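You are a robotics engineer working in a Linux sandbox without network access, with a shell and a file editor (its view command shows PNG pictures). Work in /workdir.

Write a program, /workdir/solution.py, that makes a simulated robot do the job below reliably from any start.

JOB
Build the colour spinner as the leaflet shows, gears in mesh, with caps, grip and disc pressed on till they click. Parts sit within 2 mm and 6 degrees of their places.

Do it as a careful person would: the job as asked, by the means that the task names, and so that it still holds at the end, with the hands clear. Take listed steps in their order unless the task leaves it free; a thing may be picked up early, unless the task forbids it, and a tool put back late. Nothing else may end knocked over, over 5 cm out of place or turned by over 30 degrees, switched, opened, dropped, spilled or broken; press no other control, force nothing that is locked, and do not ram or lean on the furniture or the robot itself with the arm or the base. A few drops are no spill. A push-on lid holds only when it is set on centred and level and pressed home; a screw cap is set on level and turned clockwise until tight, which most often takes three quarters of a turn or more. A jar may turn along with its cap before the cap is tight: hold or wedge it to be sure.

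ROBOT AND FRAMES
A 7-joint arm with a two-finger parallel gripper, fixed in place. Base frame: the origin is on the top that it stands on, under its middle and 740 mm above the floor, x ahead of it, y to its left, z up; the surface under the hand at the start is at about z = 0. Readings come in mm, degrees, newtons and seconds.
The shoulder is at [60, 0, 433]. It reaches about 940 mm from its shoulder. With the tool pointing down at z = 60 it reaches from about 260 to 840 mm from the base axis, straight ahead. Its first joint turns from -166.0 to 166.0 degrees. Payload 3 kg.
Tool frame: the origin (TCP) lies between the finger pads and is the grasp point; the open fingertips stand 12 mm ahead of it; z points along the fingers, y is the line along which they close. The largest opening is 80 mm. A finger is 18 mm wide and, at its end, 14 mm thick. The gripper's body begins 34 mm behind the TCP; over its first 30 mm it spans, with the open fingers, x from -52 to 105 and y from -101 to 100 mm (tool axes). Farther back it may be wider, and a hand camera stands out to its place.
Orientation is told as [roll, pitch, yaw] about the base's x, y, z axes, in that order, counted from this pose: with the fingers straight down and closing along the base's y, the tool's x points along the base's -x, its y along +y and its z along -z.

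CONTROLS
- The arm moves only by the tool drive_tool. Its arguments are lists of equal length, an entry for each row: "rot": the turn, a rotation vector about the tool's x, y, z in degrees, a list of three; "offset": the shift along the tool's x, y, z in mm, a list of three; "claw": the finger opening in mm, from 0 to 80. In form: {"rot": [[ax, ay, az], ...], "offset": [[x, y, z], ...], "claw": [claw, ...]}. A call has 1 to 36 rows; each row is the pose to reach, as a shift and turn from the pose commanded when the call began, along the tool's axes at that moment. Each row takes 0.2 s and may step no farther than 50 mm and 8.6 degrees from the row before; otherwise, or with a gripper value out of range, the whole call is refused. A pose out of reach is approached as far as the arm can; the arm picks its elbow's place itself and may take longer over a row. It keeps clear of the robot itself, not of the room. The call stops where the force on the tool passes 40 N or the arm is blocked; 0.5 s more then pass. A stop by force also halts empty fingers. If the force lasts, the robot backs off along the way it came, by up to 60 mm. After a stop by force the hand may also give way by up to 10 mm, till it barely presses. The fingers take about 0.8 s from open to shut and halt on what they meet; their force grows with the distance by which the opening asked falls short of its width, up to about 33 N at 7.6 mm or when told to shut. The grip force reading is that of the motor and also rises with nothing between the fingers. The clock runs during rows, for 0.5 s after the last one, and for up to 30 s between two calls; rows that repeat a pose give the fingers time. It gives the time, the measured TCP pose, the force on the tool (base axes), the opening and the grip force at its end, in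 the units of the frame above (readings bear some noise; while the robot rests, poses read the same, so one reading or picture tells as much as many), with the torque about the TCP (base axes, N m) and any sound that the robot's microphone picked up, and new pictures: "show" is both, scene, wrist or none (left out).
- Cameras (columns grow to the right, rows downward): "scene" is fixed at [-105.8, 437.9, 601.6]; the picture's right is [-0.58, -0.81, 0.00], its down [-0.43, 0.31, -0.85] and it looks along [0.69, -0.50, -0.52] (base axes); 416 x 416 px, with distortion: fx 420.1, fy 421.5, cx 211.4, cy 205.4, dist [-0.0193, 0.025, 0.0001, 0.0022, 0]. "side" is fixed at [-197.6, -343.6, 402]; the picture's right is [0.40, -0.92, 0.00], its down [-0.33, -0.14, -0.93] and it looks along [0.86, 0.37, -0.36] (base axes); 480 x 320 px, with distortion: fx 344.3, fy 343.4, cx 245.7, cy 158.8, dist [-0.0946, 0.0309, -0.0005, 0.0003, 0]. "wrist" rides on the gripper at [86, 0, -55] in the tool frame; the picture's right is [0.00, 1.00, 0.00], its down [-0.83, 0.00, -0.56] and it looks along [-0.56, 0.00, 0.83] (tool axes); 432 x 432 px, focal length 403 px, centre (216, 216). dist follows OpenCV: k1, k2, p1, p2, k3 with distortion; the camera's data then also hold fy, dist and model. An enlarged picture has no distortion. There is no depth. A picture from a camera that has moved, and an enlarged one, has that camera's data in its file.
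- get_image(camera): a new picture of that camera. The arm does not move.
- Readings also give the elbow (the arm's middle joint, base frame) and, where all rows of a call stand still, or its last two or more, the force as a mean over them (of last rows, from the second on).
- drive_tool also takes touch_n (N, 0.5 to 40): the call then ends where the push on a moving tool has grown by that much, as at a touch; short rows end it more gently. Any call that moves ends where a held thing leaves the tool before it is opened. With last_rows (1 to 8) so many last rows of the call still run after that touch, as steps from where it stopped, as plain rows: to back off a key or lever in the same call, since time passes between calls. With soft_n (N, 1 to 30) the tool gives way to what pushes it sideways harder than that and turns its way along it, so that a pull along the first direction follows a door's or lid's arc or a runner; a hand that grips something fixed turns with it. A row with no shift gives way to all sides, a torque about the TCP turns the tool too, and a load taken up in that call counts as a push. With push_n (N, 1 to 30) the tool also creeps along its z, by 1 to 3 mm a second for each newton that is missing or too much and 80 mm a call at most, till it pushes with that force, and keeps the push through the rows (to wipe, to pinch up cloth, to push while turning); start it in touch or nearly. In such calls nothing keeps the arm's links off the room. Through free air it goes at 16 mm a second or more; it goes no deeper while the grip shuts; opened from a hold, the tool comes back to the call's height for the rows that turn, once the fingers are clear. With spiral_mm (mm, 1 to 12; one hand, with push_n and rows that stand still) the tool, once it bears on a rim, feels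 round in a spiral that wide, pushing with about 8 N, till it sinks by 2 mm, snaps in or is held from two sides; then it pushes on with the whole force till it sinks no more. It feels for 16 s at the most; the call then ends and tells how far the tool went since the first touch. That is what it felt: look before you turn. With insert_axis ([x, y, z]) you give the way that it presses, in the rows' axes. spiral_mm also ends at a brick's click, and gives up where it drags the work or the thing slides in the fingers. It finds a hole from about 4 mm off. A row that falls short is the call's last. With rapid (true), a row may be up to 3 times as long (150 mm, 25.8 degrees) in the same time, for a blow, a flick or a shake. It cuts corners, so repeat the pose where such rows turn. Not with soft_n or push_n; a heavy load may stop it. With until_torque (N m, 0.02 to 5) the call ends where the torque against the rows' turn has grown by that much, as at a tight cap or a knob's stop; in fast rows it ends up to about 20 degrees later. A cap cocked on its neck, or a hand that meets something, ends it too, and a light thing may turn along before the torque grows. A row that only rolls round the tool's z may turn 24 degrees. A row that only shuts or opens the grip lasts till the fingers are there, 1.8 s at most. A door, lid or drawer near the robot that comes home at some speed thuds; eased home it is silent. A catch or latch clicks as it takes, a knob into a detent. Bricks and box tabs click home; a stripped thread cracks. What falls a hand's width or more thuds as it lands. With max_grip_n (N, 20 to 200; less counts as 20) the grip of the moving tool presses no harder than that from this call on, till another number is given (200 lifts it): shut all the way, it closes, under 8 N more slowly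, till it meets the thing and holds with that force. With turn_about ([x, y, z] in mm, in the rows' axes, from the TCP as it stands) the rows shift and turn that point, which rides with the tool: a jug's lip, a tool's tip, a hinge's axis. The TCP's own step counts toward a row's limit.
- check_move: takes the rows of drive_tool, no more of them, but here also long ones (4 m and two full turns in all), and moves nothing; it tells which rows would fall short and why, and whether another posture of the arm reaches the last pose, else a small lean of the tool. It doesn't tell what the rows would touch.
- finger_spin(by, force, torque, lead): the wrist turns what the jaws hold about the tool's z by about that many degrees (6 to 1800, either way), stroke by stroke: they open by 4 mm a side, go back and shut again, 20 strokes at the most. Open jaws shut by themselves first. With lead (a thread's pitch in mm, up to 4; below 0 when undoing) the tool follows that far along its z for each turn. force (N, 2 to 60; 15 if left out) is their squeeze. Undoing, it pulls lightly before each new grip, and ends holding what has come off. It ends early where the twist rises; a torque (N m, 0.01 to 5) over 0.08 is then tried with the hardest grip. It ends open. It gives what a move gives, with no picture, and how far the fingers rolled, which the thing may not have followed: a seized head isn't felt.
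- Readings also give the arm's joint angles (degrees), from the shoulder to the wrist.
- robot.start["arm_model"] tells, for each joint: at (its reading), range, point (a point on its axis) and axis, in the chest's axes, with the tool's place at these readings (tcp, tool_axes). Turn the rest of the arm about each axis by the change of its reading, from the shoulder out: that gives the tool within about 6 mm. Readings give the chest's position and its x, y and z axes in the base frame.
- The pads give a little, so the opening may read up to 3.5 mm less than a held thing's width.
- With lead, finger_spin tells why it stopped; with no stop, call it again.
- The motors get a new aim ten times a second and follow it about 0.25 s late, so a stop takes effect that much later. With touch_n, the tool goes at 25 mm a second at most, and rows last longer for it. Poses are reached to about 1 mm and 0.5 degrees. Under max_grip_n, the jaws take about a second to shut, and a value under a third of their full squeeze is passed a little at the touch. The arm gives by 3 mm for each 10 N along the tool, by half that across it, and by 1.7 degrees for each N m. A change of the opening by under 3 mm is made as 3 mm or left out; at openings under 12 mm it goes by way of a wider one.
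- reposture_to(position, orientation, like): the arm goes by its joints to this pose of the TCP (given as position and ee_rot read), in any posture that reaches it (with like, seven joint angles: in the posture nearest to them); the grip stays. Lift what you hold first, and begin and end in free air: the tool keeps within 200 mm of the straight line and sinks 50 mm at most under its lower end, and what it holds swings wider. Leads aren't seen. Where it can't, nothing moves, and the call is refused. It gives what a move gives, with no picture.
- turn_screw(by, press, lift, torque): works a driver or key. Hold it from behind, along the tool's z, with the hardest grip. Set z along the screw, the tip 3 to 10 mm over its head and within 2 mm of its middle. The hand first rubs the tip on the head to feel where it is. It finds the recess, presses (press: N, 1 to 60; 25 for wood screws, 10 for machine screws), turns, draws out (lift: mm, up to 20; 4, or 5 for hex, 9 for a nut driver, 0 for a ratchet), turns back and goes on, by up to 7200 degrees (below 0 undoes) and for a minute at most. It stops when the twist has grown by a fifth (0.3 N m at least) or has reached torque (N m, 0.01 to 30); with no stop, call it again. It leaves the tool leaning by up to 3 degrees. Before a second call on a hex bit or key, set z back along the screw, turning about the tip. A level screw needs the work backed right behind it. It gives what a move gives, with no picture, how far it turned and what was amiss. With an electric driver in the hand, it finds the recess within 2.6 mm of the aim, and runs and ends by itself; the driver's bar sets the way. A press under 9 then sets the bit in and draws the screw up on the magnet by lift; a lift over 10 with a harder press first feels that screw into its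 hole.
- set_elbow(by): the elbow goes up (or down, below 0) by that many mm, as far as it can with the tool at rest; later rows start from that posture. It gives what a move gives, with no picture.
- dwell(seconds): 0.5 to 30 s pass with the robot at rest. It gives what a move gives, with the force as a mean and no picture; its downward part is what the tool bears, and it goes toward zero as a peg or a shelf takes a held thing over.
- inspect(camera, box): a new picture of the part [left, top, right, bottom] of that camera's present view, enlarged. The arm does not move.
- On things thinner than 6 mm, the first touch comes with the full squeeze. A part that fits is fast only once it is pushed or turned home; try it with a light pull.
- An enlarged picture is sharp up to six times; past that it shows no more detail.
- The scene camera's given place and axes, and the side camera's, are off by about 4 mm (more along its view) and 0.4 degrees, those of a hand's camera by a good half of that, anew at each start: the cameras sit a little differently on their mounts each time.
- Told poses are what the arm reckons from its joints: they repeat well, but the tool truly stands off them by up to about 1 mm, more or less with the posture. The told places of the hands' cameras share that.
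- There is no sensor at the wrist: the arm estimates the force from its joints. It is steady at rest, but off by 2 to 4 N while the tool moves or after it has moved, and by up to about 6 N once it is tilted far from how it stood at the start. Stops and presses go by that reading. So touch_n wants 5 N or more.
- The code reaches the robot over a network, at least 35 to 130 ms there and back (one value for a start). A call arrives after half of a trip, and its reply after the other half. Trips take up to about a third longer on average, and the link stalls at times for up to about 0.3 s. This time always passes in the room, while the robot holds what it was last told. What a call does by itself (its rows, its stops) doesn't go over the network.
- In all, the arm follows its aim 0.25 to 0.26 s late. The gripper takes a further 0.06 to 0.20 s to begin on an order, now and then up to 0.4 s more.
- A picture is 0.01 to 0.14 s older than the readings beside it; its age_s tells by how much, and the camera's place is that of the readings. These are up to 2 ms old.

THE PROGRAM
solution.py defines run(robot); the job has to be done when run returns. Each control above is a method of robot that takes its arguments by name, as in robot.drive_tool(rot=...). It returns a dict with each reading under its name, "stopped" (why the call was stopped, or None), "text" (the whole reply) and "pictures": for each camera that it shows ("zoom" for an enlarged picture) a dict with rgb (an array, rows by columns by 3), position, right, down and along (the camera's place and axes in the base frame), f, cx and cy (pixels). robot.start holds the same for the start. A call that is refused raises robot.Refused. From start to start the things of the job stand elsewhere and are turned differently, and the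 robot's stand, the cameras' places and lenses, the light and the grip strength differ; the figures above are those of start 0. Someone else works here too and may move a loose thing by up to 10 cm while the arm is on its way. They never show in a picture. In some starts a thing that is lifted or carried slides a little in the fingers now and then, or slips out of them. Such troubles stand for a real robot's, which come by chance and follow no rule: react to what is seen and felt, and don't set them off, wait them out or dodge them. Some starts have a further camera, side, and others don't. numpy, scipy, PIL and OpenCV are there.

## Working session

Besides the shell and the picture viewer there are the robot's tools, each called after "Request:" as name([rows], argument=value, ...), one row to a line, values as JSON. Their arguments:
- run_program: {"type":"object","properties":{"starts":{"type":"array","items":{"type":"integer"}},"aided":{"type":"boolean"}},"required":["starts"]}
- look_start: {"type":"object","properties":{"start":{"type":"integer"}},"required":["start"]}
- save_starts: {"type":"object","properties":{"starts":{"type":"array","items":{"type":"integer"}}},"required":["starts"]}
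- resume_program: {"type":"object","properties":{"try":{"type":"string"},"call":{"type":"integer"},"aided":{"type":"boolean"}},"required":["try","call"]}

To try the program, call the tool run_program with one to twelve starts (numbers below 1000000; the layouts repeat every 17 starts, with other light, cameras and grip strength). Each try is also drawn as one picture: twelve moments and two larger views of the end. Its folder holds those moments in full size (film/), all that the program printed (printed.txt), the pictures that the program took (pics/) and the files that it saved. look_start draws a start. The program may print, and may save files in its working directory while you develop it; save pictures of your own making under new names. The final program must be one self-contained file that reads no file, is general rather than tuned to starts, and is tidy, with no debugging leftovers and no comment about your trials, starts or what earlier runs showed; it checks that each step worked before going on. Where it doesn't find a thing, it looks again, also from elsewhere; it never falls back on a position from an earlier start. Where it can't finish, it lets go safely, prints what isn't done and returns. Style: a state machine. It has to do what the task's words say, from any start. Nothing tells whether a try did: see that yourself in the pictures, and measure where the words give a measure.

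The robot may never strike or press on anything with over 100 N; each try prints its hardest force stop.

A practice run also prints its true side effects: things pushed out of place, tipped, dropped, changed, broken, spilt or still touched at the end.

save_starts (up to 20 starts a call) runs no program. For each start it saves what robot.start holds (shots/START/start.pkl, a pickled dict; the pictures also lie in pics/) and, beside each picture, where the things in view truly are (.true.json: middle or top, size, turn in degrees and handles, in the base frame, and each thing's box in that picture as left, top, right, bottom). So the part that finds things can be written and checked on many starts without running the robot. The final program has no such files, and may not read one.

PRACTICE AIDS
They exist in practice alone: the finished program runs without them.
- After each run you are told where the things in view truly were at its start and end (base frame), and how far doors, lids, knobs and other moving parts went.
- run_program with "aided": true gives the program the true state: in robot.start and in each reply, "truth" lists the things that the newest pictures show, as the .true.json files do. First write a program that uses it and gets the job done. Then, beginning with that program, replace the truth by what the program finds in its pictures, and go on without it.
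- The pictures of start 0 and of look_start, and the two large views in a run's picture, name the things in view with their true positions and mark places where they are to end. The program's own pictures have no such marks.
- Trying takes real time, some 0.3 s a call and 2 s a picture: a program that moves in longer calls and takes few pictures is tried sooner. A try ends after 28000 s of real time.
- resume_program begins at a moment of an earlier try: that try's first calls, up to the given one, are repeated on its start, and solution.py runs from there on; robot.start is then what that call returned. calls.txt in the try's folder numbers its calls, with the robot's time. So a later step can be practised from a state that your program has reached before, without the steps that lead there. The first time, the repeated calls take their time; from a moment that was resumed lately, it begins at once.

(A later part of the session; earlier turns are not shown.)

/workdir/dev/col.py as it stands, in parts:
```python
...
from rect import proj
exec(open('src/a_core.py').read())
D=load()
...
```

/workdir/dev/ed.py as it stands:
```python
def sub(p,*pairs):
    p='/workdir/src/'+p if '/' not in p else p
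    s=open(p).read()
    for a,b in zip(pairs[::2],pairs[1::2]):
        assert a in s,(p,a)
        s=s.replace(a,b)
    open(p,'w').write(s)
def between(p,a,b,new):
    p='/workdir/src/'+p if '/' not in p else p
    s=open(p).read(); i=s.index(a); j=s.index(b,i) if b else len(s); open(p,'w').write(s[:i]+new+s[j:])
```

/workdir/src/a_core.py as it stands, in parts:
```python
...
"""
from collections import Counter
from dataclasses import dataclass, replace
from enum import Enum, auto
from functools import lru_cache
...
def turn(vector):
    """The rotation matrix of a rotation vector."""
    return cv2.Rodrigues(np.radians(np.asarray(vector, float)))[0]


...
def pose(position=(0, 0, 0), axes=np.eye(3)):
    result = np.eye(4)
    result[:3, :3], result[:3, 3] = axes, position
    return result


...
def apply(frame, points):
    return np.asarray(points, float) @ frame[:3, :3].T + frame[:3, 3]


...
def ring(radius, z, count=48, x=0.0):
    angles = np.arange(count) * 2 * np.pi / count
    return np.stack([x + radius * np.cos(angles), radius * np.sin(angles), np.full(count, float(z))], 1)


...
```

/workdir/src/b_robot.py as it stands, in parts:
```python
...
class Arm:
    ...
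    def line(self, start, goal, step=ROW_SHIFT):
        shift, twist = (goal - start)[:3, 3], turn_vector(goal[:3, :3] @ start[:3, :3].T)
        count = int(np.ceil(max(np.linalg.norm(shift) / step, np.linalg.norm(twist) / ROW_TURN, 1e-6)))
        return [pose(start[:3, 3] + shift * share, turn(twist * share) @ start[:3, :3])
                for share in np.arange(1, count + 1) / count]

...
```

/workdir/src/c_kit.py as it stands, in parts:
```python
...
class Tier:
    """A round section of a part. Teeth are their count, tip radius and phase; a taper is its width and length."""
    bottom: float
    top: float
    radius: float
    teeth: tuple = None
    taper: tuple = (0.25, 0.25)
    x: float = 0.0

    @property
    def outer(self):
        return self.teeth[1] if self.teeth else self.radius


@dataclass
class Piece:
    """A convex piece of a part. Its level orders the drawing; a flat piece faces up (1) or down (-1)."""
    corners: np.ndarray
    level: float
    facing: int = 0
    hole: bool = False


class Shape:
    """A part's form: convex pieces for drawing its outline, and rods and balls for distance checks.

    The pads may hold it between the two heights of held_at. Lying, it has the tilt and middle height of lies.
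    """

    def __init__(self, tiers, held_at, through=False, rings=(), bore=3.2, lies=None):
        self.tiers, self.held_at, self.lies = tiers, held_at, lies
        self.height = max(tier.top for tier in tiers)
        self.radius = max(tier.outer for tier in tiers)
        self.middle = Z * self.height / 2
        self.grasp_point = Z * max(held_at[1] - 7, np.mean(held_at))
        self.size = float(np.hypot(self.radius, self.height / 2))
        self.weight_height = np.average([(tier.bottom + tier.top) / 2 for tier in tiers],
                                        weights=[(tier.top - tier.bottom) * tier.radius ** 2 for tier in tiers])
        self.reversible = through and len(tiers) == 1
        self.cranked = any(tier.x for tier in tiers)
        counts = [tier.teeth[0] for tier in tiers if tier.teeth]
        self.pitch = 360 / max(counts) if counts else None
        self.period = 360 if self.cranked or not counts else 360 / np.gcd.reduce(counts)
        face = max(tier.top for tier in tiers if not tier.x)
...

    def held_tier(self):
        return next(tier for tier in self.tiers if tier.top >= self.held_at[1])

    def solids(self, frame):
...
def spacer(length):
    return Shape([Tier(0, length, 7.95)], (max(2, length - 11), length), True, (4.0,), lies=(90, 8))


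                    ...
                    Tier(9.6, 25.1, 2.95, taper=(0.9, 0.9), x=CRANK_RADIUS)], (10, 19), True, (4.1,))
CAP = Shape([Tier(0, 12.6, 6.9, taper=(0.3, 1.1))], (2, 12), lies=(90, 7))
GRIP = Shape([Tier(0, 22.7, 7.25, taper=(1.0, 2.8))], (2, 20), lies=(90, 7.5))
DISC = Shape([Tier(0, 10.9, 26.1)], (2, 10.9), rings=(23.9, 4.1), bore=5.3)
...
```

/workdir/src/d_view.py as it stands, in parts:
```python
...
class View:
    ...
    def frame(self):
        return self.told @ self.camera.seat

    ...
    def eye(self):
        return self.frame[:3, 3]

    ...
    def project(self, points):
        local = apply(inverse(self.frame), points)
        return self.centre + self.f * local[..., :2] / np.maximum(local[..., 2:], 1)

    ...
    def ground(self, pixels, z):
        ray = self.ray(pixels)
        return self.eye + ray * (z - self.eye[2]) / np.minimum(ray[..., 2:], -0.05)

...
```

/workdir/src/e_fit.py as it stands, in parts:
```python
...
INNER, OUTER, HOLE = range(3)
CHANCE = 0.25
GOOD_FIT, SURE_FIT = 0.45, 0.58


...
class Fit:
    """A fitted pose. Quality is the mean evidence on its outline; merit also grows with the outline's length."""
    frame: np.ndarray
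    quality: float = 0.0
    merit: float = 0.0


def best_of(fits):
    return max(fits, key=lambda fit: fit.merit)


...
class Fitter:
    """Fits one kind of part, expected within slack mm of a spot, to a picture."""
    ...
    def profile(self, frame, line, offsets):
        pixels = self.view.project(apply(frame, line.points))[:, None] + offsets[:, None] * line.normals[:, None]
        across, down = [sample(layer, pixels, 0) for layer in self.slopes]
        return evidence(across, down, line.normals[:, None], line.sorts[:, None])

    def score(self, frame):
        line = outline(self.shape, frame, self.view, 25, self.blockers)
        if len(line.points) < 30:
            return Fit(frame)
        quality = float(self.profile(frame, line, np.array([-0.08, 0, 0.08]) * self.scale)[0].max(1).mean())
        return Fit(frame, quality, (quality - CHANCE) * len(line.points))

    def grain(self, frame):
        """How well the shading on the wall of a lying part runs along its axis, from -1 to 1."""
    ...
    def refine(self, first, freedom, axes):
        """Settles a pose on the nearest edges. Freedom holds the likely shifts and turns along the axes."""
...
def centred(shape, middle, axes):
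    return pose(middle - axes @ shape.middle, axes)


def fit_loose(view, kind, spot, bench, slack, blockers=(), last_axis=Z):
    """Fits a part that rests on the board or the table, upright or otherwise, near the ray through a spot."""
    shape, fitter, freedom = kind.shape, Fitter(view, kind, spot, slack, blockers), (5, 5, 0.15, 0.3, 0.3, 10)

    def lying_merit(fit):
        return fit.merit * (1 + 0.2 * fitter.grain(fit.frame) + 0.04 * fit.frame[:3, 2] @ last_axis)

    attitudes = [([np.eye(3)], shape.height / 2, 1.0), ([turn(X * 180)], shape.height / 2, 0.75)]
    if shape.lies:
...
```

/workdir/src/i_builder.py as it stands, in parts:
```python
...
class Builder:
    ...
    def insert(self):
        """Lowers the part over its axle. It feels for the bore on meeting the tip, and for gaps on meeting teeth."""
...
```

```bash
cd /workdir && rm -rf /tmp/src_bak_029 && cp -r src /tmp/src_bak_029 && python3 - <<'E'
import sys; sys.path.insert(0,'dev')
from ed import *
sub('a_core.py','from collections import Counter\n','from collections import Counter\nfrom copy import copy\n')
sub('c_kit.py',
'''    The pads may hold it between the two heights of held_at. Lying, it has the tilt and middle height of lies.
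    """

    def __init__(self, tiers, held_at, through=False, rings=(), bore=3.2, lies=None):
        self.tiers, self.held_at, self.lies = tiers, held_at, lies
        self.height = max(tier.top for tier in tiers)
        self.radius = max(tier.outer for tier in tiers)
        self.middle = Z * self.height / 2
        self.grasp_point = Z * max(held_at[1] - 7, np.mean(held_at))
''','''    The pads may hold it between the two heights of held_at. On its side, it has the tilt and middle height of lies.
    """

    def __init__(self, tiers, held_at, through=False, rings=(), bore=3.2, lies=None):
        self.tiers, self.held_at = tiers, held_at
        self.height = max(tier.top for tier in tiers)
        self.radius = max(tier.outer for tier in tiers)
        self.lies, self.flat = lies or (90, self.radius), self.radius > self.height
        self.middle = Z * self.height / 2
''',
'''    def held_tier(self):
        return next(tier for tier in self.tiers if tier.top >= self.held_at[1])
''','''    @property
    def grasp_point(self):
        return Z * max(self.held_at[1] - 7, np.mean(self.held_at))

    def held_tier(self):
        return next(tier for tier in self.tiers if tier.top >= self.held_at[1])

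    def as_taken(self, frame):
        """The shape with the hold that suits the pose in which it rests: an overturned gear is taken by its wheel."""
        shape = copy(self)
        if self.flat and frame[2, 2] < -0.3:
            shape.held_at = (2, self.tiers[0].top)
        return shape
''',
'True, (4.0,), lies=(90, 8))','True, (4.0,))',
'(2, 12), lies=(90, 7))','(2, 12))',
'(2, 20), lies=(90, 7.5))','(2, 20))')

sub('e_fit.py',
'''GOOD_FIT, SURE_FIT = 0.45, 0.58
''','''GOOD_FIT, SURE_FIT, WEAK_SIDE = 0.45, 0.58, 0.17
''',
'''    """A fitted pose. Quality is the mean evidence on its outline; merit also grows with the outline's length."""
    frame: np.ndarray
    quality: float = 0.0
    merit: float = 0.0
''','''    """A fitted pose, with the mean evidence on its outline (quality) and on the weakest side of its silhouette.

    Merit also grows with the outline's length.
    """
    frame: np.ndarray
    quality: float = 0.0
    merit: float = 0.0
    weakest: float = 0.0
''',
'''        quality = float(self.profile(frame, line, np.array([-0.08, 0, 0.08]) * self.scale)[0].max(1).mean())
        return Fit(frame, quality, (quality - CHANCE) * len(line.points))
''','''        strength = self.profile(frame, line, np.array([-0.08, 0, 0.08]) * self.scale)[0].max(1)
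        facing = np.maximum(ring(1, 0, 16)[:, :2] @ line.normals.T, 0) * (line.sorts == OUTER)
        sides = facing @ strength / np.maximum(facing.sum(1), 0.5 * facing.sum(1).max() + 1)
        return Fit(frame, strength.mean(), (strength.mean() - CHANCE) * len(line.points), sides.min())
''')
between('e_fit.py','def fit_loose(',None,'''def fit_loose(view, kind, spot, bench, slack, blockers=(), known=None):
    """Fits a part that rests on some top, upright or otherwise, near the ray through a spot. It may be a known one."""
    shape, fitter, freedom = kind.shape, Fitter(view, kind, spot, slack, blockers), (5, 5, 0.15, 0.3, 0.3, 10)
    last_axis = known.frame[:3, 2] if known else Z

    def lying_merit(fit):
        return fit.merit * (1 + 0.2 * fitter.grain(fit.frame) + 0.04 * fit.frame[:3, 2] @ last_axis)

    attitudes = [([np.eye(3)], shape.height / 2, 1.0), ([turn(X * 180)], shape.height / 2, 0.75),
                 ([turn(Z * yaw) @ turn(Y * shape.lies[0]) for yaw in range(0, 360, 15)], shape.lies[1], 1.0)]
    tops, fits = bench.tops(known), [Fit(centred(shape, spot, np.eye(3)))]
    for (turns, height, odds), top in product(attitudes, tops):
        middle = view.ground(view.project(spot), top.top + height)
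        if bears(top, middle, slack + 5, tops):
            fit = fitter.fit([centred(shape, middle, axes) for axes in turns], freedom)
            if len(turns) > 1 and len(shape.tiers) == 1:
                middle, axes = apply(fit.frame, shape.middle), fit.frame[:3, :3]
                others = [fitter.refine(centred(shape, middle, turn(Z * yaw) @ axes), freedom, np.eye(3))
                          for yaw in (90, 180, 270)]
                fit = max([fit] + others, key=lying_merit)
            rests = bears(top, apply(fit.frame, shape.middle), 4, tops)
            fits.append(replace(fit, merit=fit.merit * odds * (1.0 if rests else 0.7)))
    if shape.pitch or best_of(fits).quality < SURE_FIT:
        for first in sorted(fits, key=lambda fit: -fit.merit)[:2]:
            middle, axes = apply(first.frame, shape.middle), first.frame[:3, :3]
            leans = [turn(way * lean) @ axes for way in ring(1, 0, 8) for lean in (12, 24, 36)] + [axes]
            fit = fitter.fit([centred(shape, middle, lean) for lean in leans], (5, 5, 4, 6, 6, 10))
            fits.append(replace(fit, merit=fit.merit * (0.85 if fit.frame[2, 2] > -0.7 else 0.65)))
    return best_of(fits)
''')
E
grep -n "support(" src/*.py dev/*.py | cut -c1-170
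```

```text
src/f_spot.py:31:            place = view.ground(pixels[row, column], bench.support(points[row, column]) + 0.6 * shape.height)
src/g_plan.py:47:    def support(self, point, margin=0.0):
src/g_plan.py:459:            safe = ((place > SAFE_GROUND[0]) & (place < SAFE_GROUND[1])).all() and bench.support(end, -8) > level - 5
dev/solution_027.py:902:        if bench.support(middle, -slack - 5) <= level <= bench.support(middle, slack + 5):
dev/solution_027.py:910:            rests = bench.support(middle, -4) <= level <= bench.support(middle, 4)
dev/solution_027.py:950:            place = view.ground(pixels[row, column], bench.support(points[row, column]) + 0.6 * shape.height)
dev/solution_027.py:1022:    def support(self, point, margin=0.0):
dev/solution_027.py:1434:            safe = ((place > SAFE_GROUND[0]) & (place < SAFE_GROUND[1])).all() and bench.support(end, -8) > level - 5
dev/t_dims.py:10:                t=e['truth']; v=View(e['pic'],cam); C=np.array(t['centre'],float); lev=support(P,C)
dev/t_dims2.py:10:                t=e['truth']; v=View(e['pic'],cam); C=np.array(t['centre'],float); lev=support(P,C)
dev/t_rand.py:16:                w=apply(P,m); lv=b.support(w)
dev/t_rand.py:17:                if lv>P[2,3]+15 or (b.support(w,sh.radius*.8)!=b.support(w,-sh.radius*.8)) or m[1]<-182: continue
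dev/t_rand.py:48:            if g.stroke is not None: th.frame=shifted(th.frame,g.stroke*.95); th.frame=shifted(th.frame,Z*(b.support(th.middle)-lowest(th.frame,th.kind.s
```

```bash
cd /workdir; ls; ls dev src; wc -l src/*; diff -r src /tmp/src_bak_029 | head -200
```

```text
dev
pics
runs
shots
solution.py
src
start0
tools_show.py
dev:
an.py
ba.py
base.py
bench.py
benches.pkl
build.sh
cal.pkl
col.py
collect.py
data.py
draw.py
drop.py
e1.py
e2.py
e3.py
e4.py
e5.py
e6.py
ed.py
grid.py
layouts.pkl
lg.sh
lib.py
prof.py
rect.py
refit.py
solution_027.py
t_all.py
t_ba.py
t_bal.py
t_dbg.py
t_dims.py
t_dims2.py
t_fit.py
t_plan.py
t_plate.py
t_rand.py
t_spot.py
t_stand.py
t_tip.py
tail.py
views.py
x1.py
x2.py

src:
a_core.py
b_robot.py
c_kit.py
d_view.py
e_fit.py
f_spot.py
g_plan.py
h_eye.py
i_builder.py
   149 src/a_core.py
   219 src/b_robot.py
   174 src/c_kit.py
   170 src/d_view.py
   224 src/e_fit.py
    56 src/f_spot.py
   542 src/g_plan.py
   128 src/h_eye.py
   421 src/i_builder.py
  2083 total
diff -r src/a_core.py /tmp/src_bak_029/a_core.py
8d7
< from copy import copy
diff -r src/c_kit.py /tmp/src_bak_029/c_kit.py
48c48
<     The pads may hold it between the two heights of held_at. On its side, it has the tilt and middle height of lies.
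---
>     The pads may hold it between the two heights of held_at. Lying, it has the tilt and middle height of lies.
52c52
<         self.tiers, self.held_at = tiers, held_at
---
>         self.tiers, self.held_at, self.lies = tiers, held_at, lies
55d54
<         self.lies, self.flat = lies or (90, self.radius), self.radius > self.height
56a56
>         self.grasp_point = Z * max(held_at[1] - 7, np.mean(held_at))
90,93d89
<     @property
<     def grasp_point(self):
<         return Z * max(self.held_at[1] - 7, np.mean(self.held_at))
< 
97,103d92
<     def as_taken(self, frame):
<         """The shape with the hold that suits the pose in which it rests: an overturned gear is taken by its wheel."""
<         shape = copy(self)
<         if self.flat and frame[2, 2] < -0.3:
<             shape.held_at = (2, self.tiers[0].top)
<         return shape
< 
109c98
<     return Shape([Tier(0, length, 7.95)], (max(2, length - 11), length), True, (4.0,))
---
>     return Shape([Tier(0, length, 7.95)], (max(2, length - 11), length), True, (4.0,), lies=(90, 8))
120,121c109,110
< CAP = Shape([Tier(0, 12.6, 6.9, taper=(0.3, 1.1))], (2, 12))
< GRIP = Shape([Tier(0, 22.7, 7.25, taper=(1.0, 2.8))], (2, 20))
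---
> CAP = Shape([Tier(0, 12.6, 6.9, taper=(0.3, 1.1))], (2, 12), lies=(90, 7))
> GRIP = Shape([Tier(0, 22.7, 7.25, taper=(1.0, 2.8))], (2, 20), lies=(90, 7.5))
diff -r src/e_fit.py /tmp/src_bak_029/e_fit.py
7c7
< GOOD_FIT, SURE_FIT, WEAK_SIDE = 0.45, 0.58, 0.17
---
> GOOD_FIT, SURE_FIT = 0.45, 0.58
20,23c20
<     """A fitted pose, with the mean evidence on its outline (quality) and on the weakest side of its silhouette.
< 
<     Merit also grows with the outline's length.
<     """
---
>     """A fitted pose. Quality is the mean evidence on its outline; merit also grows with the outline's length."""
27d23
<     weakest: float = 0.0
133,136c129,130
<         strength = self.profile(frame, line, np.array([-0.08, 0, 0.08]) * self.scale)[0].max(1)
<         facing = np.maximum(ring(1, 0, 16)[:, :2] @ line.normals.T, 0) * (line.sorts == OUTER)
<         sides = facing @ strength / np.maximum(facing.sum(1), 0.5 * facing.sum(1).max() + 1)
<         return Fit(frame, strength.mean(), (strength.mean() - CHANCE) * len(line.points), sides.min())
---
>         quality = float(self.profile(frame, line, np.array([-0.08, 0, 0.08]) * self.scale)[0].max(1).mean())
>         return Fit(frame, quality, (quality - CHANCE) * len(line.points))
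196,197c190,191
< def fit_loose(view, kind, spot, bench, slack, blockers=(), known=None):
<     """Fits a part that rests on some top, upright or otherwise, near the ray through a spot. It may be a known one."""
---
> def fit_loose(view, kind, spot, bench, slack, blockers=(), last_axis=Z):
>     """Fits a part that rests on the board or the table, upright or otherwise, near the ray through a spot."""
199d192
<     last_axis = known.frame[:3, 2] if known else Z
204,209c197,203
<     attitudes = [([np.eye(3)], shape.height / 2, 1.0), ([turn(X * 180)], shape.height / 2, 0.75),
<                  ([turn(Z * yaw) @ turn(Y * shape.lies[0]) for yaw in range(0, 360, 15)], shape.lies[1], 1.0)]
<     tops, fits = bench.tops(known), [Fit(centred(shape, spot, np.eye(3)))]
<     for (turns, height, odds), top in product(attitudes, tops):
<         middle = view.ground(view.project(spot), top.top + height)
<         if bears(top, middle, slack + 5, tops):
---
>     attitudes = [([np.eye(3)], shape.height / 2, 1.0), ([turn(X * 180)], shape.height / 2, 0.75)]
>     if shape.lies:
>         attitudes.append(([turn(Z * yaw) @ turn(Y * shape.lies[0]) for yaw in range(0, 360, 15)], shape.lies[1], 1.0))
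>     fits = [Fit(centred(shape, spot, np.eye(3)))]
>     for (turns, height, odds), level in product(attitudes, bench.board[2, 3] + np.array([0, BOARD_TOP, PLATE_TOP])):
>         middle = view.ground(view.project(spot), level + height)
>         if bench.support(middle, -slack - 5) <= level <= bench.support(middle, slack + 5):
216,218c210,214
<             rests = bears(top, apply(fit.frame, shape.middle), 4, tops)
<             fits.append(replace(fit, merit=fit.merit * odds * (1.0 if rests else 0.7)))
<     if shape.pitch or best_of(fits).quality < SURE_FIT:
---
>             middle = apply(fit.frame, shape.middle)
>             rests = bench.support(middle, -4) <= level <= bench.support(middle, 4)
>             fits.append(Fit(fit.frame, fit.quality, fit.merit * odds * (1.0 if rests else 0.7)))
>     best = best_of(fits)
>     if shape.pitch or best.quality < GOOD_FIT:
221c217
<             leans = [turn(way * lean) @ axes for way in ring(1, 0, 8) for lean in (12, 24, 36)] + [axes]
---
>             leans = [turn(way * lean) @ axes for way in ring(1, 0, 8) for lean in (12, 24)] + [axes]
223c219
<             fits.append(replace(fit, merit=fit.merit * (0.85 if fit.frame[2, 2] > -0.7 else 0.65)))
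---
>             fits.append(Fit(fit.frame, fit.quality, fit.merit * (0.85 if fit.frame[2, 2] > -0.7 else 0.6)))
```

```bash
cd /workdir; cat src/a_core.py src/b_robot.py src/c_kit.py
```

```text
"""Builds the colour spinner: finds the kit with the wrist camera and fits its parts in the leaflet's order.

Lengths are in mm and angles in degrees. A pose is a 4 x 4 matrix. A part's frame has its origin in
the middle of its foot and z along its bore. The plate's frame lies on the table under the plate's
middle, with x from axle A to axle D.
"""
from collections import Counter
from copy import copy
from dataclasses import dataclass, replace
from enum import Enum, auto
from functools import lru_cache
from itertools import product

import cv2
import numpy as np
from scipy.optimize import least_squares
from scipy.spatial.transform import Rotation

X, Y, Z = np.eye(3)
DOWN = np.diag([-1.0, 1.0, -1.0])


# ---------------------------------------------------------------- geometry

def unit(v):
    return np.asarray(v, float) / np.linalg.norm(v)


def wrap(angle, period=360.0):
    return (angle + period / 2) % period - period / 2


def turn(vector):
    """The rotation matrix of a rotation vector."""
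    return cv2.Rodrigues(np.radians(np.asarray(vector, float)))[0]


def turn_vector(matrix):
    return Rotation.from_matrix(matrix).as_rotvec(degrees=True)


def swing(a, b):
    """The rotation vector of the shortest turn that takes direction a to direction b."""
    normal = np.cross(a, b)
    size = np.linalg.norm(normal)
    return (normal / size if size > 1e-9 else X) * np.degrees(np.arctan2(size, np.dot(a, b)))


def turn_between(a, b):
    """The angle by which two poses are turned against each other."""
    return float(np.degrees(np.arccos(np.clip((np.trace(a[:3, :3].T @ b[:3, :3]) - 1) / 2, -1, 1))))


def distance_between(a, b):
    return float(np.linalg.norm(a[:3, 3] - b[:3, 3]))


def heading(v):
    return float(np.degrees(np.arctan2(v[1], v[0])))


def pose(position=(0, 0, 0), axes=np.eye(3)):
    result = np.eye(4)
    result[:3, :3], result[:3, 3] = axes, position
    return result


def inverse(frame):
    return pose(-frame[:3, :3].T @ frame[:3, 3], frame[:3, :3].T)


def apply(frame, points):
    return np.asarray(points, float) @ frame[:3, :3].T + frame[:3, 3]


def shifted(frame, step):
    return pose(frame[:3, 3] + step, frame[:3, :3])


def gap(a, b):
    """The level distance between two points."""
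    return float(np.hypot(a[0] - b[0], a[1] - b[1]))


def tool_axes(yaw, pitch=0.0):
    """Fingers down, turned by yaw; a positive pitch raises the camera's side of the hand."""
    return turn(Z * yaw) @ turn(Y * pitch) @ DOWN


def lean_and_yaw(axes):
    lean = swing(-Z, axes[:, 2])
    return lean, heading(-(turn(-lean) @ axes)[:, 0])


def ring(radius, z, count=48, x=0.0):
    angles = np.arange(count) * 2 * np.pi / count
    return np.stack([x + radius * np.cos(angles), radius * np.sin(angles), np.full(count, float(z))], 1)


def box_skin(low, high, spacing):
    """Points on the faces of a box."""
    ticks = [np.linspace(a, b, int(np.ceil((b - a) / spacing)) + 1) for a, b in zip(low, high)]
    points = np.stack(np.meshgrid(*ticks), -1).reshape(-1, 3)
    return points[(np.isclose(points, low) | np.isclose(points, high)).any(1)]


class Solid:
    """A box or an upright cylinder about a pose, for distance checks."""

    def __init__(self, frame, half, round_=False):
        self.frame, self.half, self.round = frame, np.asarray(half, float), round_
        self.middle = frame[:3, 3]
        self.reach = float(np.linalg.norm(self.half))
        self.top = self.middle[2] + float(np.abs(frame[2, :3]) @ self.half)

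    @staticmethod
    def box(frame, low, high):
        low, high = np.asarray(low, float), np.asarray(high, float)
        return Solid(frame @ pose((low + high) / 2), (high - low) / 2)

    @staticmethod
    def rod(frame, radius, bottom, top, x=0.0, y=0.0):
        return Solid(frame @ pose((x, y, (bottom + top) / 2)), (radius, radius, (top - bottom) / 2), True)

    def distance(self, points):
        local = np.abs((points - self.middle) @ self.frame[:3, :3])
        if self.round:
            over = np.stack([np.hypot(local[..., 0], local[..., 1]), local[..., 2]], -1) - self.half[1:]
        else:
            over = local - self.half
        return np.linalg.norm(np.maximum(over, 0), axis=-1) + np.minimum(over.max(-1), 0)


def clearance(balls, solids, limit=30.0):
    """The least distance between balls (rows of x, y, z, radius) and solids, up to a limit."""
    middle = balls[:, :3].mean(0)
    spread = float((np.linalg.norm(balls[:, :3] - middle, axis=1) + balls[:, 3]).max())
    for solid in solids:
        if solid.distance(middle) - spread < limit:
            limit = min(limit, float((solid.distance(balls[:, :3]) - balls[:, 3]).min()))
    return limit


def as_balls(points, radius):
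    return np.column_stack([points, np.full(len(points), float(radius))])


def moved_balls(frame, balls):
    return np.column_stack([apply(frame, balls[:, :3]), balls[:, 3]])


# ---------------------------------------------------------------- the robot

TIP = 12.0
OPEN = 80.0
ROW_SHIFT, ROW_TURN = 42.0, 7.5
JOINT_ROOM = np.array([10, 10, 10, 7, 50, 8, 14])
CAMERA_MOUNT = pose((85.6, 0.0, -54.65), np.array([[0, 1, 0], [-0.8271, 0, -0.5621], [-0.5621, 0, 0.8271]]).T)
CAMERA_SLANT = 34.2
STAND = [Solid.box(np.eye(4), (-300, -131, 70), (150, 217, 102)),
         Solid.rod(np.eye(4), 105, 0, 100, 40),
         Solid.rod(np.eye(4), 85, 100, 500, 60)]


@lru_cache(maxsize=None)
def finger_balls(opening):
    pad = box_skin((-9, 0, -6), (9, 14, TIP), 2.3)
    pad[:, 2] = np.minimum(pad[:, 2], TIP + 7 - np.abs(pad[:, 0]))
    finger = np.vstack([as_balls(pad, 0), as_balls(box_skin((-10, 10, -34), (10, 26, -10), 4), 1)])
    finger[:, 1] += opening / 2
    return np.vstack([finger, finger * (1, -1, 1, 1)])


@lru_cache(maxsize=None)
def body_balls():
    """The gripper's body with the box on its back, the camera on its stalk and the flange."""
    body = box_skin((-19, -102, -108), (19, 104, -34), 9)
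    body[:, 0] *= 1 + (-34 - body[:, 2]) / 150
    camera = apply(CAMERA_MOUNT, box_skin((-13, -14, -27), (13, 14, -3), 7))
    return np.vstack([as_balls(np.vstack([body, camera, box_skin((-52, -13, -84), (-29, 13, -47), 7)]), 3),
                      as_balls(np.linspace((30, 0, -95), (85, 0, -73), 7), 9),
                      [[0, 0, -140, 52], [0, -55, -135, 40]]])


@lru_cache(maxsize=None)
def hand_balls(opening):
    return np.vstack([finger_balls(opening), body_balls()])


class Kinematics:
    """The arm's joint chain, to tell beforehand whether a pose lies well within reach."""

    def __init__(self, start):
        model, chest = start['arm_model'], np.array(start['chest position'])
        self.at = np.array(model['at'])
        self.low, self.high = np.array(model['range']).T
        self.points, self.axes = np.array(model['point']) + chest, np.array([unit(a) for a in model['axis']])
        self.tool = pose(np.array(model['tcp']) + chest, np.array(model['tool_axes']).T)
        self.shoulder = self.points[0]

    def chain(self, joints):
        frame, points, axes = np.eye(4), [], []
        for point, axis, change in zip(self.points, self.axes, joints - self.at):
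            points.append(apply(frame, point))
            axes.append(frame[:3, :3] @ axis)
            rotation = turn(axis * change)
            frame = frame @ pose(point - rotation @ point, rotation)
        return frame @ self.tool, np.array(points), np.array(axes)

    def azimuth(self, position):
        return heading(position - self.shoulder)

    def easiest_yaw(self, frame):
        return self.azimuth(frame[:3, 3]) - (self.low[6] + self.high[6]) / 2

    def unwound(self, frame):
        """The tool's lean and its yaw, the latter on the turn that the last joint can follow."""
        lean, yaw = lean_and_yaw(frame[:3, :3])
        middle = self.easiest_yaw(frame)
        return lean, middle + wrap(yaw - middle)

    def solve(self, frame, near=None):
        """Joint angles for a pose, or None: near the given ones, or else the plain posture, clear of all stops."""
        azimuth = self.azimuth(frame[:3, 3])
        if near is None:
            joints, room = np.array([azimuth, 30, 0, 125, 0, 30, azimuth - self.unwound(frame)[1]]), JOINT_ROOM
        else:
            joints, room = np.array(near), 0
        weights = np.array([1, 1, 0.25, 1, 0.7, 1, 1])
        for _ in range(30):
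            tool, points, axes = self.chain(joints)
            error = np.r_[frame[:3, 3] - tool[:3, 3], 4 * turn_vector(frame[:3, :3] @ tool[:3, :3].T)]
            if np.abs(error).max() < 1:
                plain = abs(joints[2]) < 45 and gap(points[5], self.shoulder) > 160
                return joints if plain or near is not None else None
            jacobian = np.vstack([np.radians(np.cross(axes, tool[:3, 3] - points)).T, 4 * axes.T]) * weights
            step = weights * (jacobian.T @ np.linalg.solve(jacobian @ jacobian.T + 0.02 * np.eye(6), error))
            joints = np.clip(joints + step * min(1, 25 / np.abs(step).max()), self.low + room, self.high - room)
        return None

    def sweep(self, corners):
        """The postures and poses, a row apart, that the arm passes as its joints go evenly through some postures."""
        postures = np.vstack([np.linspace(a, b, int(np.abs(b - a).max()) + 2) for a, b in zip(corners, corners[1:])])
        poses, rows = [self.chain(joints)[0] for joints in postures], [0]
        for index, frame in enumerate(poses):
            if distance_between(poses[rows[-1]], frame) > ROW_SHIFT or turn_between(poses[rows[-1]], frame) > ROW_TURN:
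                rows.append(index - 1)
        rows = rows[1:] + [len(poses) - 1]
        return postures[rows], [poses[index] for index in rows]

    def arm_balls(self, joints):
        """The wrist and the forearm."""
        tool, points, axes = self.chain(joints)
        wrist = points[5]
        return np.vstack([as_balls(np.linspace(wrist, apply(tool, (0, 0, -215)), 3), 62),
                          as_balls(np.linspace(wrist, wrist - 300 * axes[4], 6), 70),
                          as_balls(wrist + np.outer((-60, 60), axes[5]), 55)])


class Arm:
    """Moves the tool to poses of the base frame."""

    def __init__(self, robot):
        self.robot = robot
        self.kinematics = Kinematics(robot.start)
        self.claw = OPEN
        self.aim, self.clicks = None, 0
        self.offset, self.comparisons = np.zeros(3), 0
        self.take(robot.start, None)
        self.home_azimuth = heading(self.at[:3, 3])

    def take(self, reply, aim):
        """Takes in a reply, and keeps the estimate of the commanded pose close to the readings."""
        self.reply = reply
        axes = Rotation.from_euler('xyz', reply['ee_rot'], degrees=True).as_matrix() @ DOWN
        self.at = pose(reply['position'] + self.offset, axes)
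        self.joints, self.opening, self.stopped = reply['joint angles'], reply['opening'], reply['stopped']
        sounds = [line for line in reply['text'].splitlines() if line.startswith('heard')]
        self.clicks += any('snap' in sound or 'click' in sound for sound in sounds)
        self.arrived = aim is not None and not self.stopped and self.is_near(aim, 2.5, 1.3)
        if self.arrived:
            error = turn_vector(self.at[:3, :3] @ aim[:3, :3].T)
            self.aim = pose(aim[:3, 3] + 0.25 * (self.at - aim)[:3, 3], turn(0.25 * error) @ aim[:3, :3])
        else:
            self.aim = self.at
        return self.arrived

    def compare(self, camera):
        """Learns by how much the readings stand off the places told for the wrist camera."""
        self.comparisons += 1
        change = (camera @ inverse(CAMERA_MOUNT) - self.at)[:3, 3] / self.comparisons
        self.offset, self.at, self.aim = self.offset + change, shifted(self.at, change), shifted(self.aim, change)

    def make_up(self, share):
        """Lets the next move make up for a share of the last one's level error."""
        self.aim = shifted(self.aim, share * (self.at - self.aim)[:3, 3] * (1, 1, 0))

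    def is_near(self, frame, distance, angle):
        return distance_between(self.at, frame) < distance and turn_between(self.at, frame) < angle

    def rows(self, poses):
        steps, turns = [inverse(self.aim) @ frame for frame in poses], [np.zeros(3)]
        for step in steps:
            vector = turn_vector(step[:3, :3])
            long_way = vector * (1 - 360 / max(np.linalg.norm(vector), 1e-9))
            turns.append(min(vector, long_way, key=lambda way: np.linalg.norm(way - turns[-1])))
        return dict(rot=[vector.tolist() for vector in turns[1:]],
                    offset=[step[:3, 3].tolist() for step in steps], claw=[float(self.claw)] * len(steps))

    def follow(self, poses, **options):
        for first in range(0, len(poses), 23):
            batch = poses[first:first + 23]
            if not self.take(self.robot.drive_tool(**self.rows(batch), **options), batch[-1]):
                break
        return self.arrived

    def line(self, start, goal, step=ROW_SHIFT):
        shift, twist = (goal - start)[:3, 3], turn_vector(goal[:3, :3] @ start[:3, :3].T)
        count = int(np.ceil(max(np.linalg.norm(shift) / step, np.linalg.norm(twist) / ROW_TURN, 1e-6)))
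        return [pose(start[:3, 3] + shift * share, turn(twist * share) @ start[:3, :3])
                for share in np.arange(1, count + 1) / count]

    def arc(self, start, goal):
        """Poses from start to goal that keep round the shoulder and turn the way that the wrist can."""
        shoulder = self.kinematics.shoulder

        def values(frame):
            lean, yaw = self.kinematics.unwound(frame)
            return np.r_[gap(frame[:3, 3], shoulder), self.kinematics.azimuth(frame[:3, 3]), frame[2, 3], yaw, lean]

        first, last = values(start), values(goal)
        change = last - first
        length = np.linalg.norm([change[0], np.radians(change[1]) * max(first[0], last[0]), change[2]])
        count = int(np.ceil(max(length / ROW_SHIFT, (abs(change[3]) + np.linalg.norm(change[4:])) / ROW_TURN, 1e-6)))
        return [pose(shoulder * (1, 1, 0) + turn(Z * v[1]) @ (v[0], 0, v[2]), turn(v[4:]) @ tool_axes(v[3]))
                for v in np.linspace(first, last, count + 1)[1:]]

    def move(self, *goals, step=ROW_SHIFT, **options):
        """Goes in straight lines through the goals."""
        poses = []
        for goal in goals:
            poses += self.line(poses[-1] if poses else self.aim, goal, step)
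        return self.follow(poses, **options)

    def can_follow(self, poses):
        poses = poses[::-1][::int(np.ceil(len(poses) / 36))][::-1]
        return 'would fall short' not in self.robot.check_move(**self.rows(poses))['text']

    def set_claw(self, opening):
        self.claw = opening
        return self.follow([self.aim] * 2)

    def press(self, force, **options):
        """Pushes straight down with a force."""
        down = (-self.aim[2, :3]).tolist()
        self.take(self.robot.drive_tool(**self.rows([self.aim] * 10), push_n=force, insert_axis=down, **options), None)

    def ease(self):
        """Takes most of a downward push off, by the way that the arm has given."""
        self.move(shifted(self.aim, Z * 0.3 * max(self.reply['contact_force'][2], 0)), step=5)

    def raise_elbow(self):
        """Keeps the elbow from wandering off to the side."""
        if abs(self.joints[2]) > 20:
            self.take(self.robot.set_elbow(by=150), self.aim)

    def rest(self, seconds=0.5):
        return self.take(self.robot.dwell(seconds=seconds), self.aim)


# ---------------------------------------------------------------- the kit, in the plate's frame

TABLE = (np.array([-900.0, -900.0, -50.0]), np.array([900.0, 900.0, 0.0]))
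BOARD = (np.array([-330.0, -140.0, 0.0]), np.array([330.0, 60.0, 12.0]))
# Parts are not pushed beyond these bounds, which keep them off the table's edges.
SAFE_GROUND = (np.array([-320.0, -170.0]), np.array([320.0, 130.0]))
PLATE = (np.array([-85.0, -38.0, 12.0]), np.array([85.0, 38.0, 22.0]))
BOARD_TOP, PLATE_TOP = BOARD[1][2], PLATE[1][2]
AXLES = {'A': (-51.68, 61.6), 'B': (-17.23, 59.0), 'C': (17.23, 69.0), 'D': (51.68, 79.0)}
PEGS = [(-260, 10), (-160, 10), (160, 10), (260, 10), (-235, -95), (-180, -95), (-110, -95), (195, -95)]
# The white bar and the letters A to D on the plate: middle, half size and area.
MARKS = [((-78.9, 0.0), (4.0, 20.5), 328.0), ((-51.85, -32.35), (4.5, 4.5), 45.0), ((-17.55, -32.05), (4.5, 4.5), 52.0),
         ((16.6, -32.05), (4.5, 4.5), 33.0), ((51.35, -32.05), (4.5, 4.5), 44.0)]
PLATE_DARKNESS = 0.55
CRANK_RADIUS = 17.3
LEAFLET_WIDTH, LEAFLET_LENGTH, LEAFLET_LEAN = 420.0, 300.0, 27.0


@dataclass(frozen=True)
class Tier:
    """A round section of a part. Teeth are their count, tip radius and phase; a taper is its width and length."""
    bottom: float
    top: float
    radius: float
    teeth: tuple = None
    taper: tuple = (0.25, 0.25)
    x: float = 0.0

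    @property
    def outer(self):
        return self.teeth[1] if self.teeth else self.radius


@dataclass
class Piece:
    """A convex piece of a part. Its level orders the drawing; a flat piece faces up (1) or down (-1)."""
    corners: np.ndarray
    level: float
    facing: int = 0
    hole: bool = False


class Shape:
    """A part's form: convex pieces for drawing its outline, and rods and balls for distance checks.

    The pads may hold it between the two heights of held_at. On its side, it has the tilt and middle height of lies.
    """

    def __init__(self, tiers, held_at, through=False, rings=(), bore=3.2, lies=None):
        self.tiers, self.held_at = tiers, held_at
        self.height = max(tier.top for tier in tiers)
        self.radius = max(tier.outer for tier in tiers)
        self.lies, self.flat = lies or (90, self.radius), self.radius > self.height
        self.middle = Z * self.height / 2
        self.size = float(np.hypot(self.radius, self.height / 2))
        self.weight_height = np.average([(tier.bottom + tier.top) / 2 for tier in tiers],
                                        weights=[(tier.top - tier.bottom) * tier.radius ** 2 for tier in tiers])
        self.reversible = through and len(tiers) == 1
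        self.cranked = any(tier.x for tier in tiers)
        counts = [tier.teeth[0] for tier in tiers if tier.teeth]
        self.pitch = 360 / max(counts) if counts else None
        self.period = 360 if self.cranked or not counts else 360 / np.gcd.reduce(counts)
        face = max(tier.top for tier in tiers if not tier.x)
        self.pieces = [piece for tier in tiers for piece in self.pieces_of(tier)]
        self.pieces += [Piece(ring(radius, face), face + 1 / radius, 1) for radius in rings]
        self.pieces.append(Piece(ring(bore, 0.8), -1, -1, True))
        if through:
            self.pieces.append(Piece(ring(bore, face - 1), face + 1, 1, True))
        self.balls = as_balls(np.vstack([ring(tier.outer, z, 24, tier.x) for tier in tiers
                                         for z in np.linspace(tier.bottom, tier.top, 3)]), 0)

    @staticmethod
    def pieces_of(tier):
        level = (tier.bottom + tier.top) / 2
        face = ring(tier.radius - tier.taper[0], tier.top, x=tier.x)
        foot = ring(tier.radius - 0.25, tier.bottom, x=tier.x)
        wall = [ring(tier.radius, z, x=tier.x) for z in (tier.bottom + 0.25, tier.top - tier.taper[1])]
        pieces = [Piece(np.vstack([face, foot] + wall), level),
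                  Piece(face, level + 0.05, 1), Piece(foot, level - 0.05, -1)]
        if tier.teeth:
            count, tip, phase = tier.teeth
            tooth = [(radius, side * width, z) for radius, width in ((tier.radius, 1.3), (tip, 0.3))
                     for side in (-1, 1) for z in (tier.bottom + width, tier.top - width)]
            tooth = np.array(tooth + [(tier.radius, 0, tier.bottom), (tier.radius, 0, tier.top)])
            pieces += [Piece(tooth @ turn(Z * (phase + 360 * n / count)).T, level) for n in range(count)]
        return pieces

    @property
    def grasp_point(self):
        return Z * max(self.held_at[1] - 7, np.mean(self.held_at))

    def held_tier(self):
        return next(tier for tier in self.tiers if tier.top >= self.held_at[1])

    def as_taken(self, frame):
        """The shape with the hold that suits the pose in which it rests: an overturned gear is taken by its wheel."""
        shape = copy(self)
        if self.flat and frame[2, 2] < -0.3:
            shape.held_at = (2, self.tiers[0].top)
        return shape

    def solids(self, frame):
        return [Solid.rod(frame, tier.outer, tier.bottom, tier.top, tier.x) for tier in self.tiers]


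def spacer(length):
    return Shape([Tier(0, length, 7.95)], (max(2, length - 11), length), True, (4.0,))


SHARP = (0.0, 0.0)
WHEEL = Tier(0, 8.1, 21.05, (24, 25.7, 7.5), SHARP)
SMALL_TEETH = (10, 11.7, 0.0)
PINION = Shape([Tier(0, 7.8, 15.1), Tier(7.8, 19.2, 7.4, SMALL_TEETH, SHARP), Tier(19.2, 43.3, 7.2),
                Tier(43.3, 51, 4.8, taper=(0.6, 0.6))], (24, 43), lies=(102, 11))
DOUBLE_GEAR = Shape([WHEEL, Tier(8.1, 19.1, 7.4, SMALL_TEETH, SHARP)], (10, 19), True, (4.1,))
CRANK_GEAR = Shape([WHEEL, Tier(8.1, 19.3, 9), Tier(8.1, 9.6, 4.25, x=CRANK_RADIUS),
                    Tier(9.6, 25.1, 2.95, taper=(0.9, 0.9), x=CRANK_RADIUS)], (10, 19), True, (4.1,))
CAP = Shape([Tier(0, 12.6, 6.9, taper=(0.3, 1.1))], (2, 12))
GRIP = Shape([Tier(0, 22.7, 7.25, taper=(1.0, 2.8))], (2, 20))
DISC = Shape([Tier(0, 10.9, 26.1)], (2, 10.9), rings=(23.9, 4.1), bore=5.3)


@dataclass(frozen=True)
class Kind:
    """A kind of part. Its colour is a hue and a least saturation of log(red / green), log(blue / green), or a word."""
    name: str
    shape: Shape
    colour: object
    count: int = 1


WHITE_PINION = Kind('tall pinion', PINION, 'white')
SHORT_SPACER = Kind('short spacer', spacer(10), (221, 0.55))
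MEDIUM_SPACER = Kind('medium spacer', spacer(20), (-52, 0.7))
LONG_SPACER = Kind('long spacer', spacer(30), (57, 0.35))
BLUE_GEAR = Kind('blue gear', DOUBLE_GEAR, (130, 0.3))
YELLOW_GEAR = Kind('yellow gear', DOUBLE_GEAR, (-80, 0.75))
RED_GEAR = Kind('crank gear', CRANK_GEAR, (-7, 0.35))
GOLD_CAP = Kind('axle cap', CAP, (-80, 0.65), 3)
BLACK_GRIP = Kind('crank grip', GRIP, 'black')
COLOUR_DISC = Kind('colour disc', DISC, 'rainbow')
AXLE_TIP = Kind('axle tip', Shape([Tier(0, 0.9, 3.0, taper=(0.9, 0.9))], (0, 0.9)), 'white')
KINDS = [COLOUR_DISC, BLUE_GEAR, YELLOW_GEAR, RED_GEAR, WHITE_PINION, LONG_SPACER, SHORT_SPACER, MEDIUM_SPACER,
         BLACK_GRIP, GOLD_CAP]


@dataclass(frozen=True)
class Step:
    """A step of the leaflet: the part, its axle, the height of its foot, and the part that it meshes or joins with."""
    kind: Kind
    axle: str
    height: float
    mate: Kind = None
    clicks: bool = False

    @property
    def meshes(self):
        return bool(self.mate) and not self.clicks

    def __str__(self):
        return f'{self.kind.name} on ' + (f'the {self.mate.name}' if self.mate and self.clicks else f'axle {self.axle}')


STEPS = [Step(WHITE_PINION, 'A', 22),
         Step(SHORT_SPACER, 'B', 22), Step(BLUE_GEAR, 'B', 32, WHITE_PINION),
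         Step(MEDIUM_SPACER, 'C', 22), Step(YELLOW_GEAR, 'C', 42, BLUE_GEAR),
         Step(LONG_SPACER, 'D', 22), Step(RED_GEAR, 'D', 52, YELLOW_GEAR),
         Step(GOLD_CAP, 'B', 52, clicks=True),
         Step(GOLD_CAP, 'C', 61.7, clicks=True),
         Step(GOLD_CAP, 'D', 71.7, clicks=True),
         Step(BLACK_GRIP, 'D', 63.2, RED_GEAR, clicks=True),
         Step(COLOUR_DISC, 'A', 66, WHITE_PINION, clicks=True)]
```

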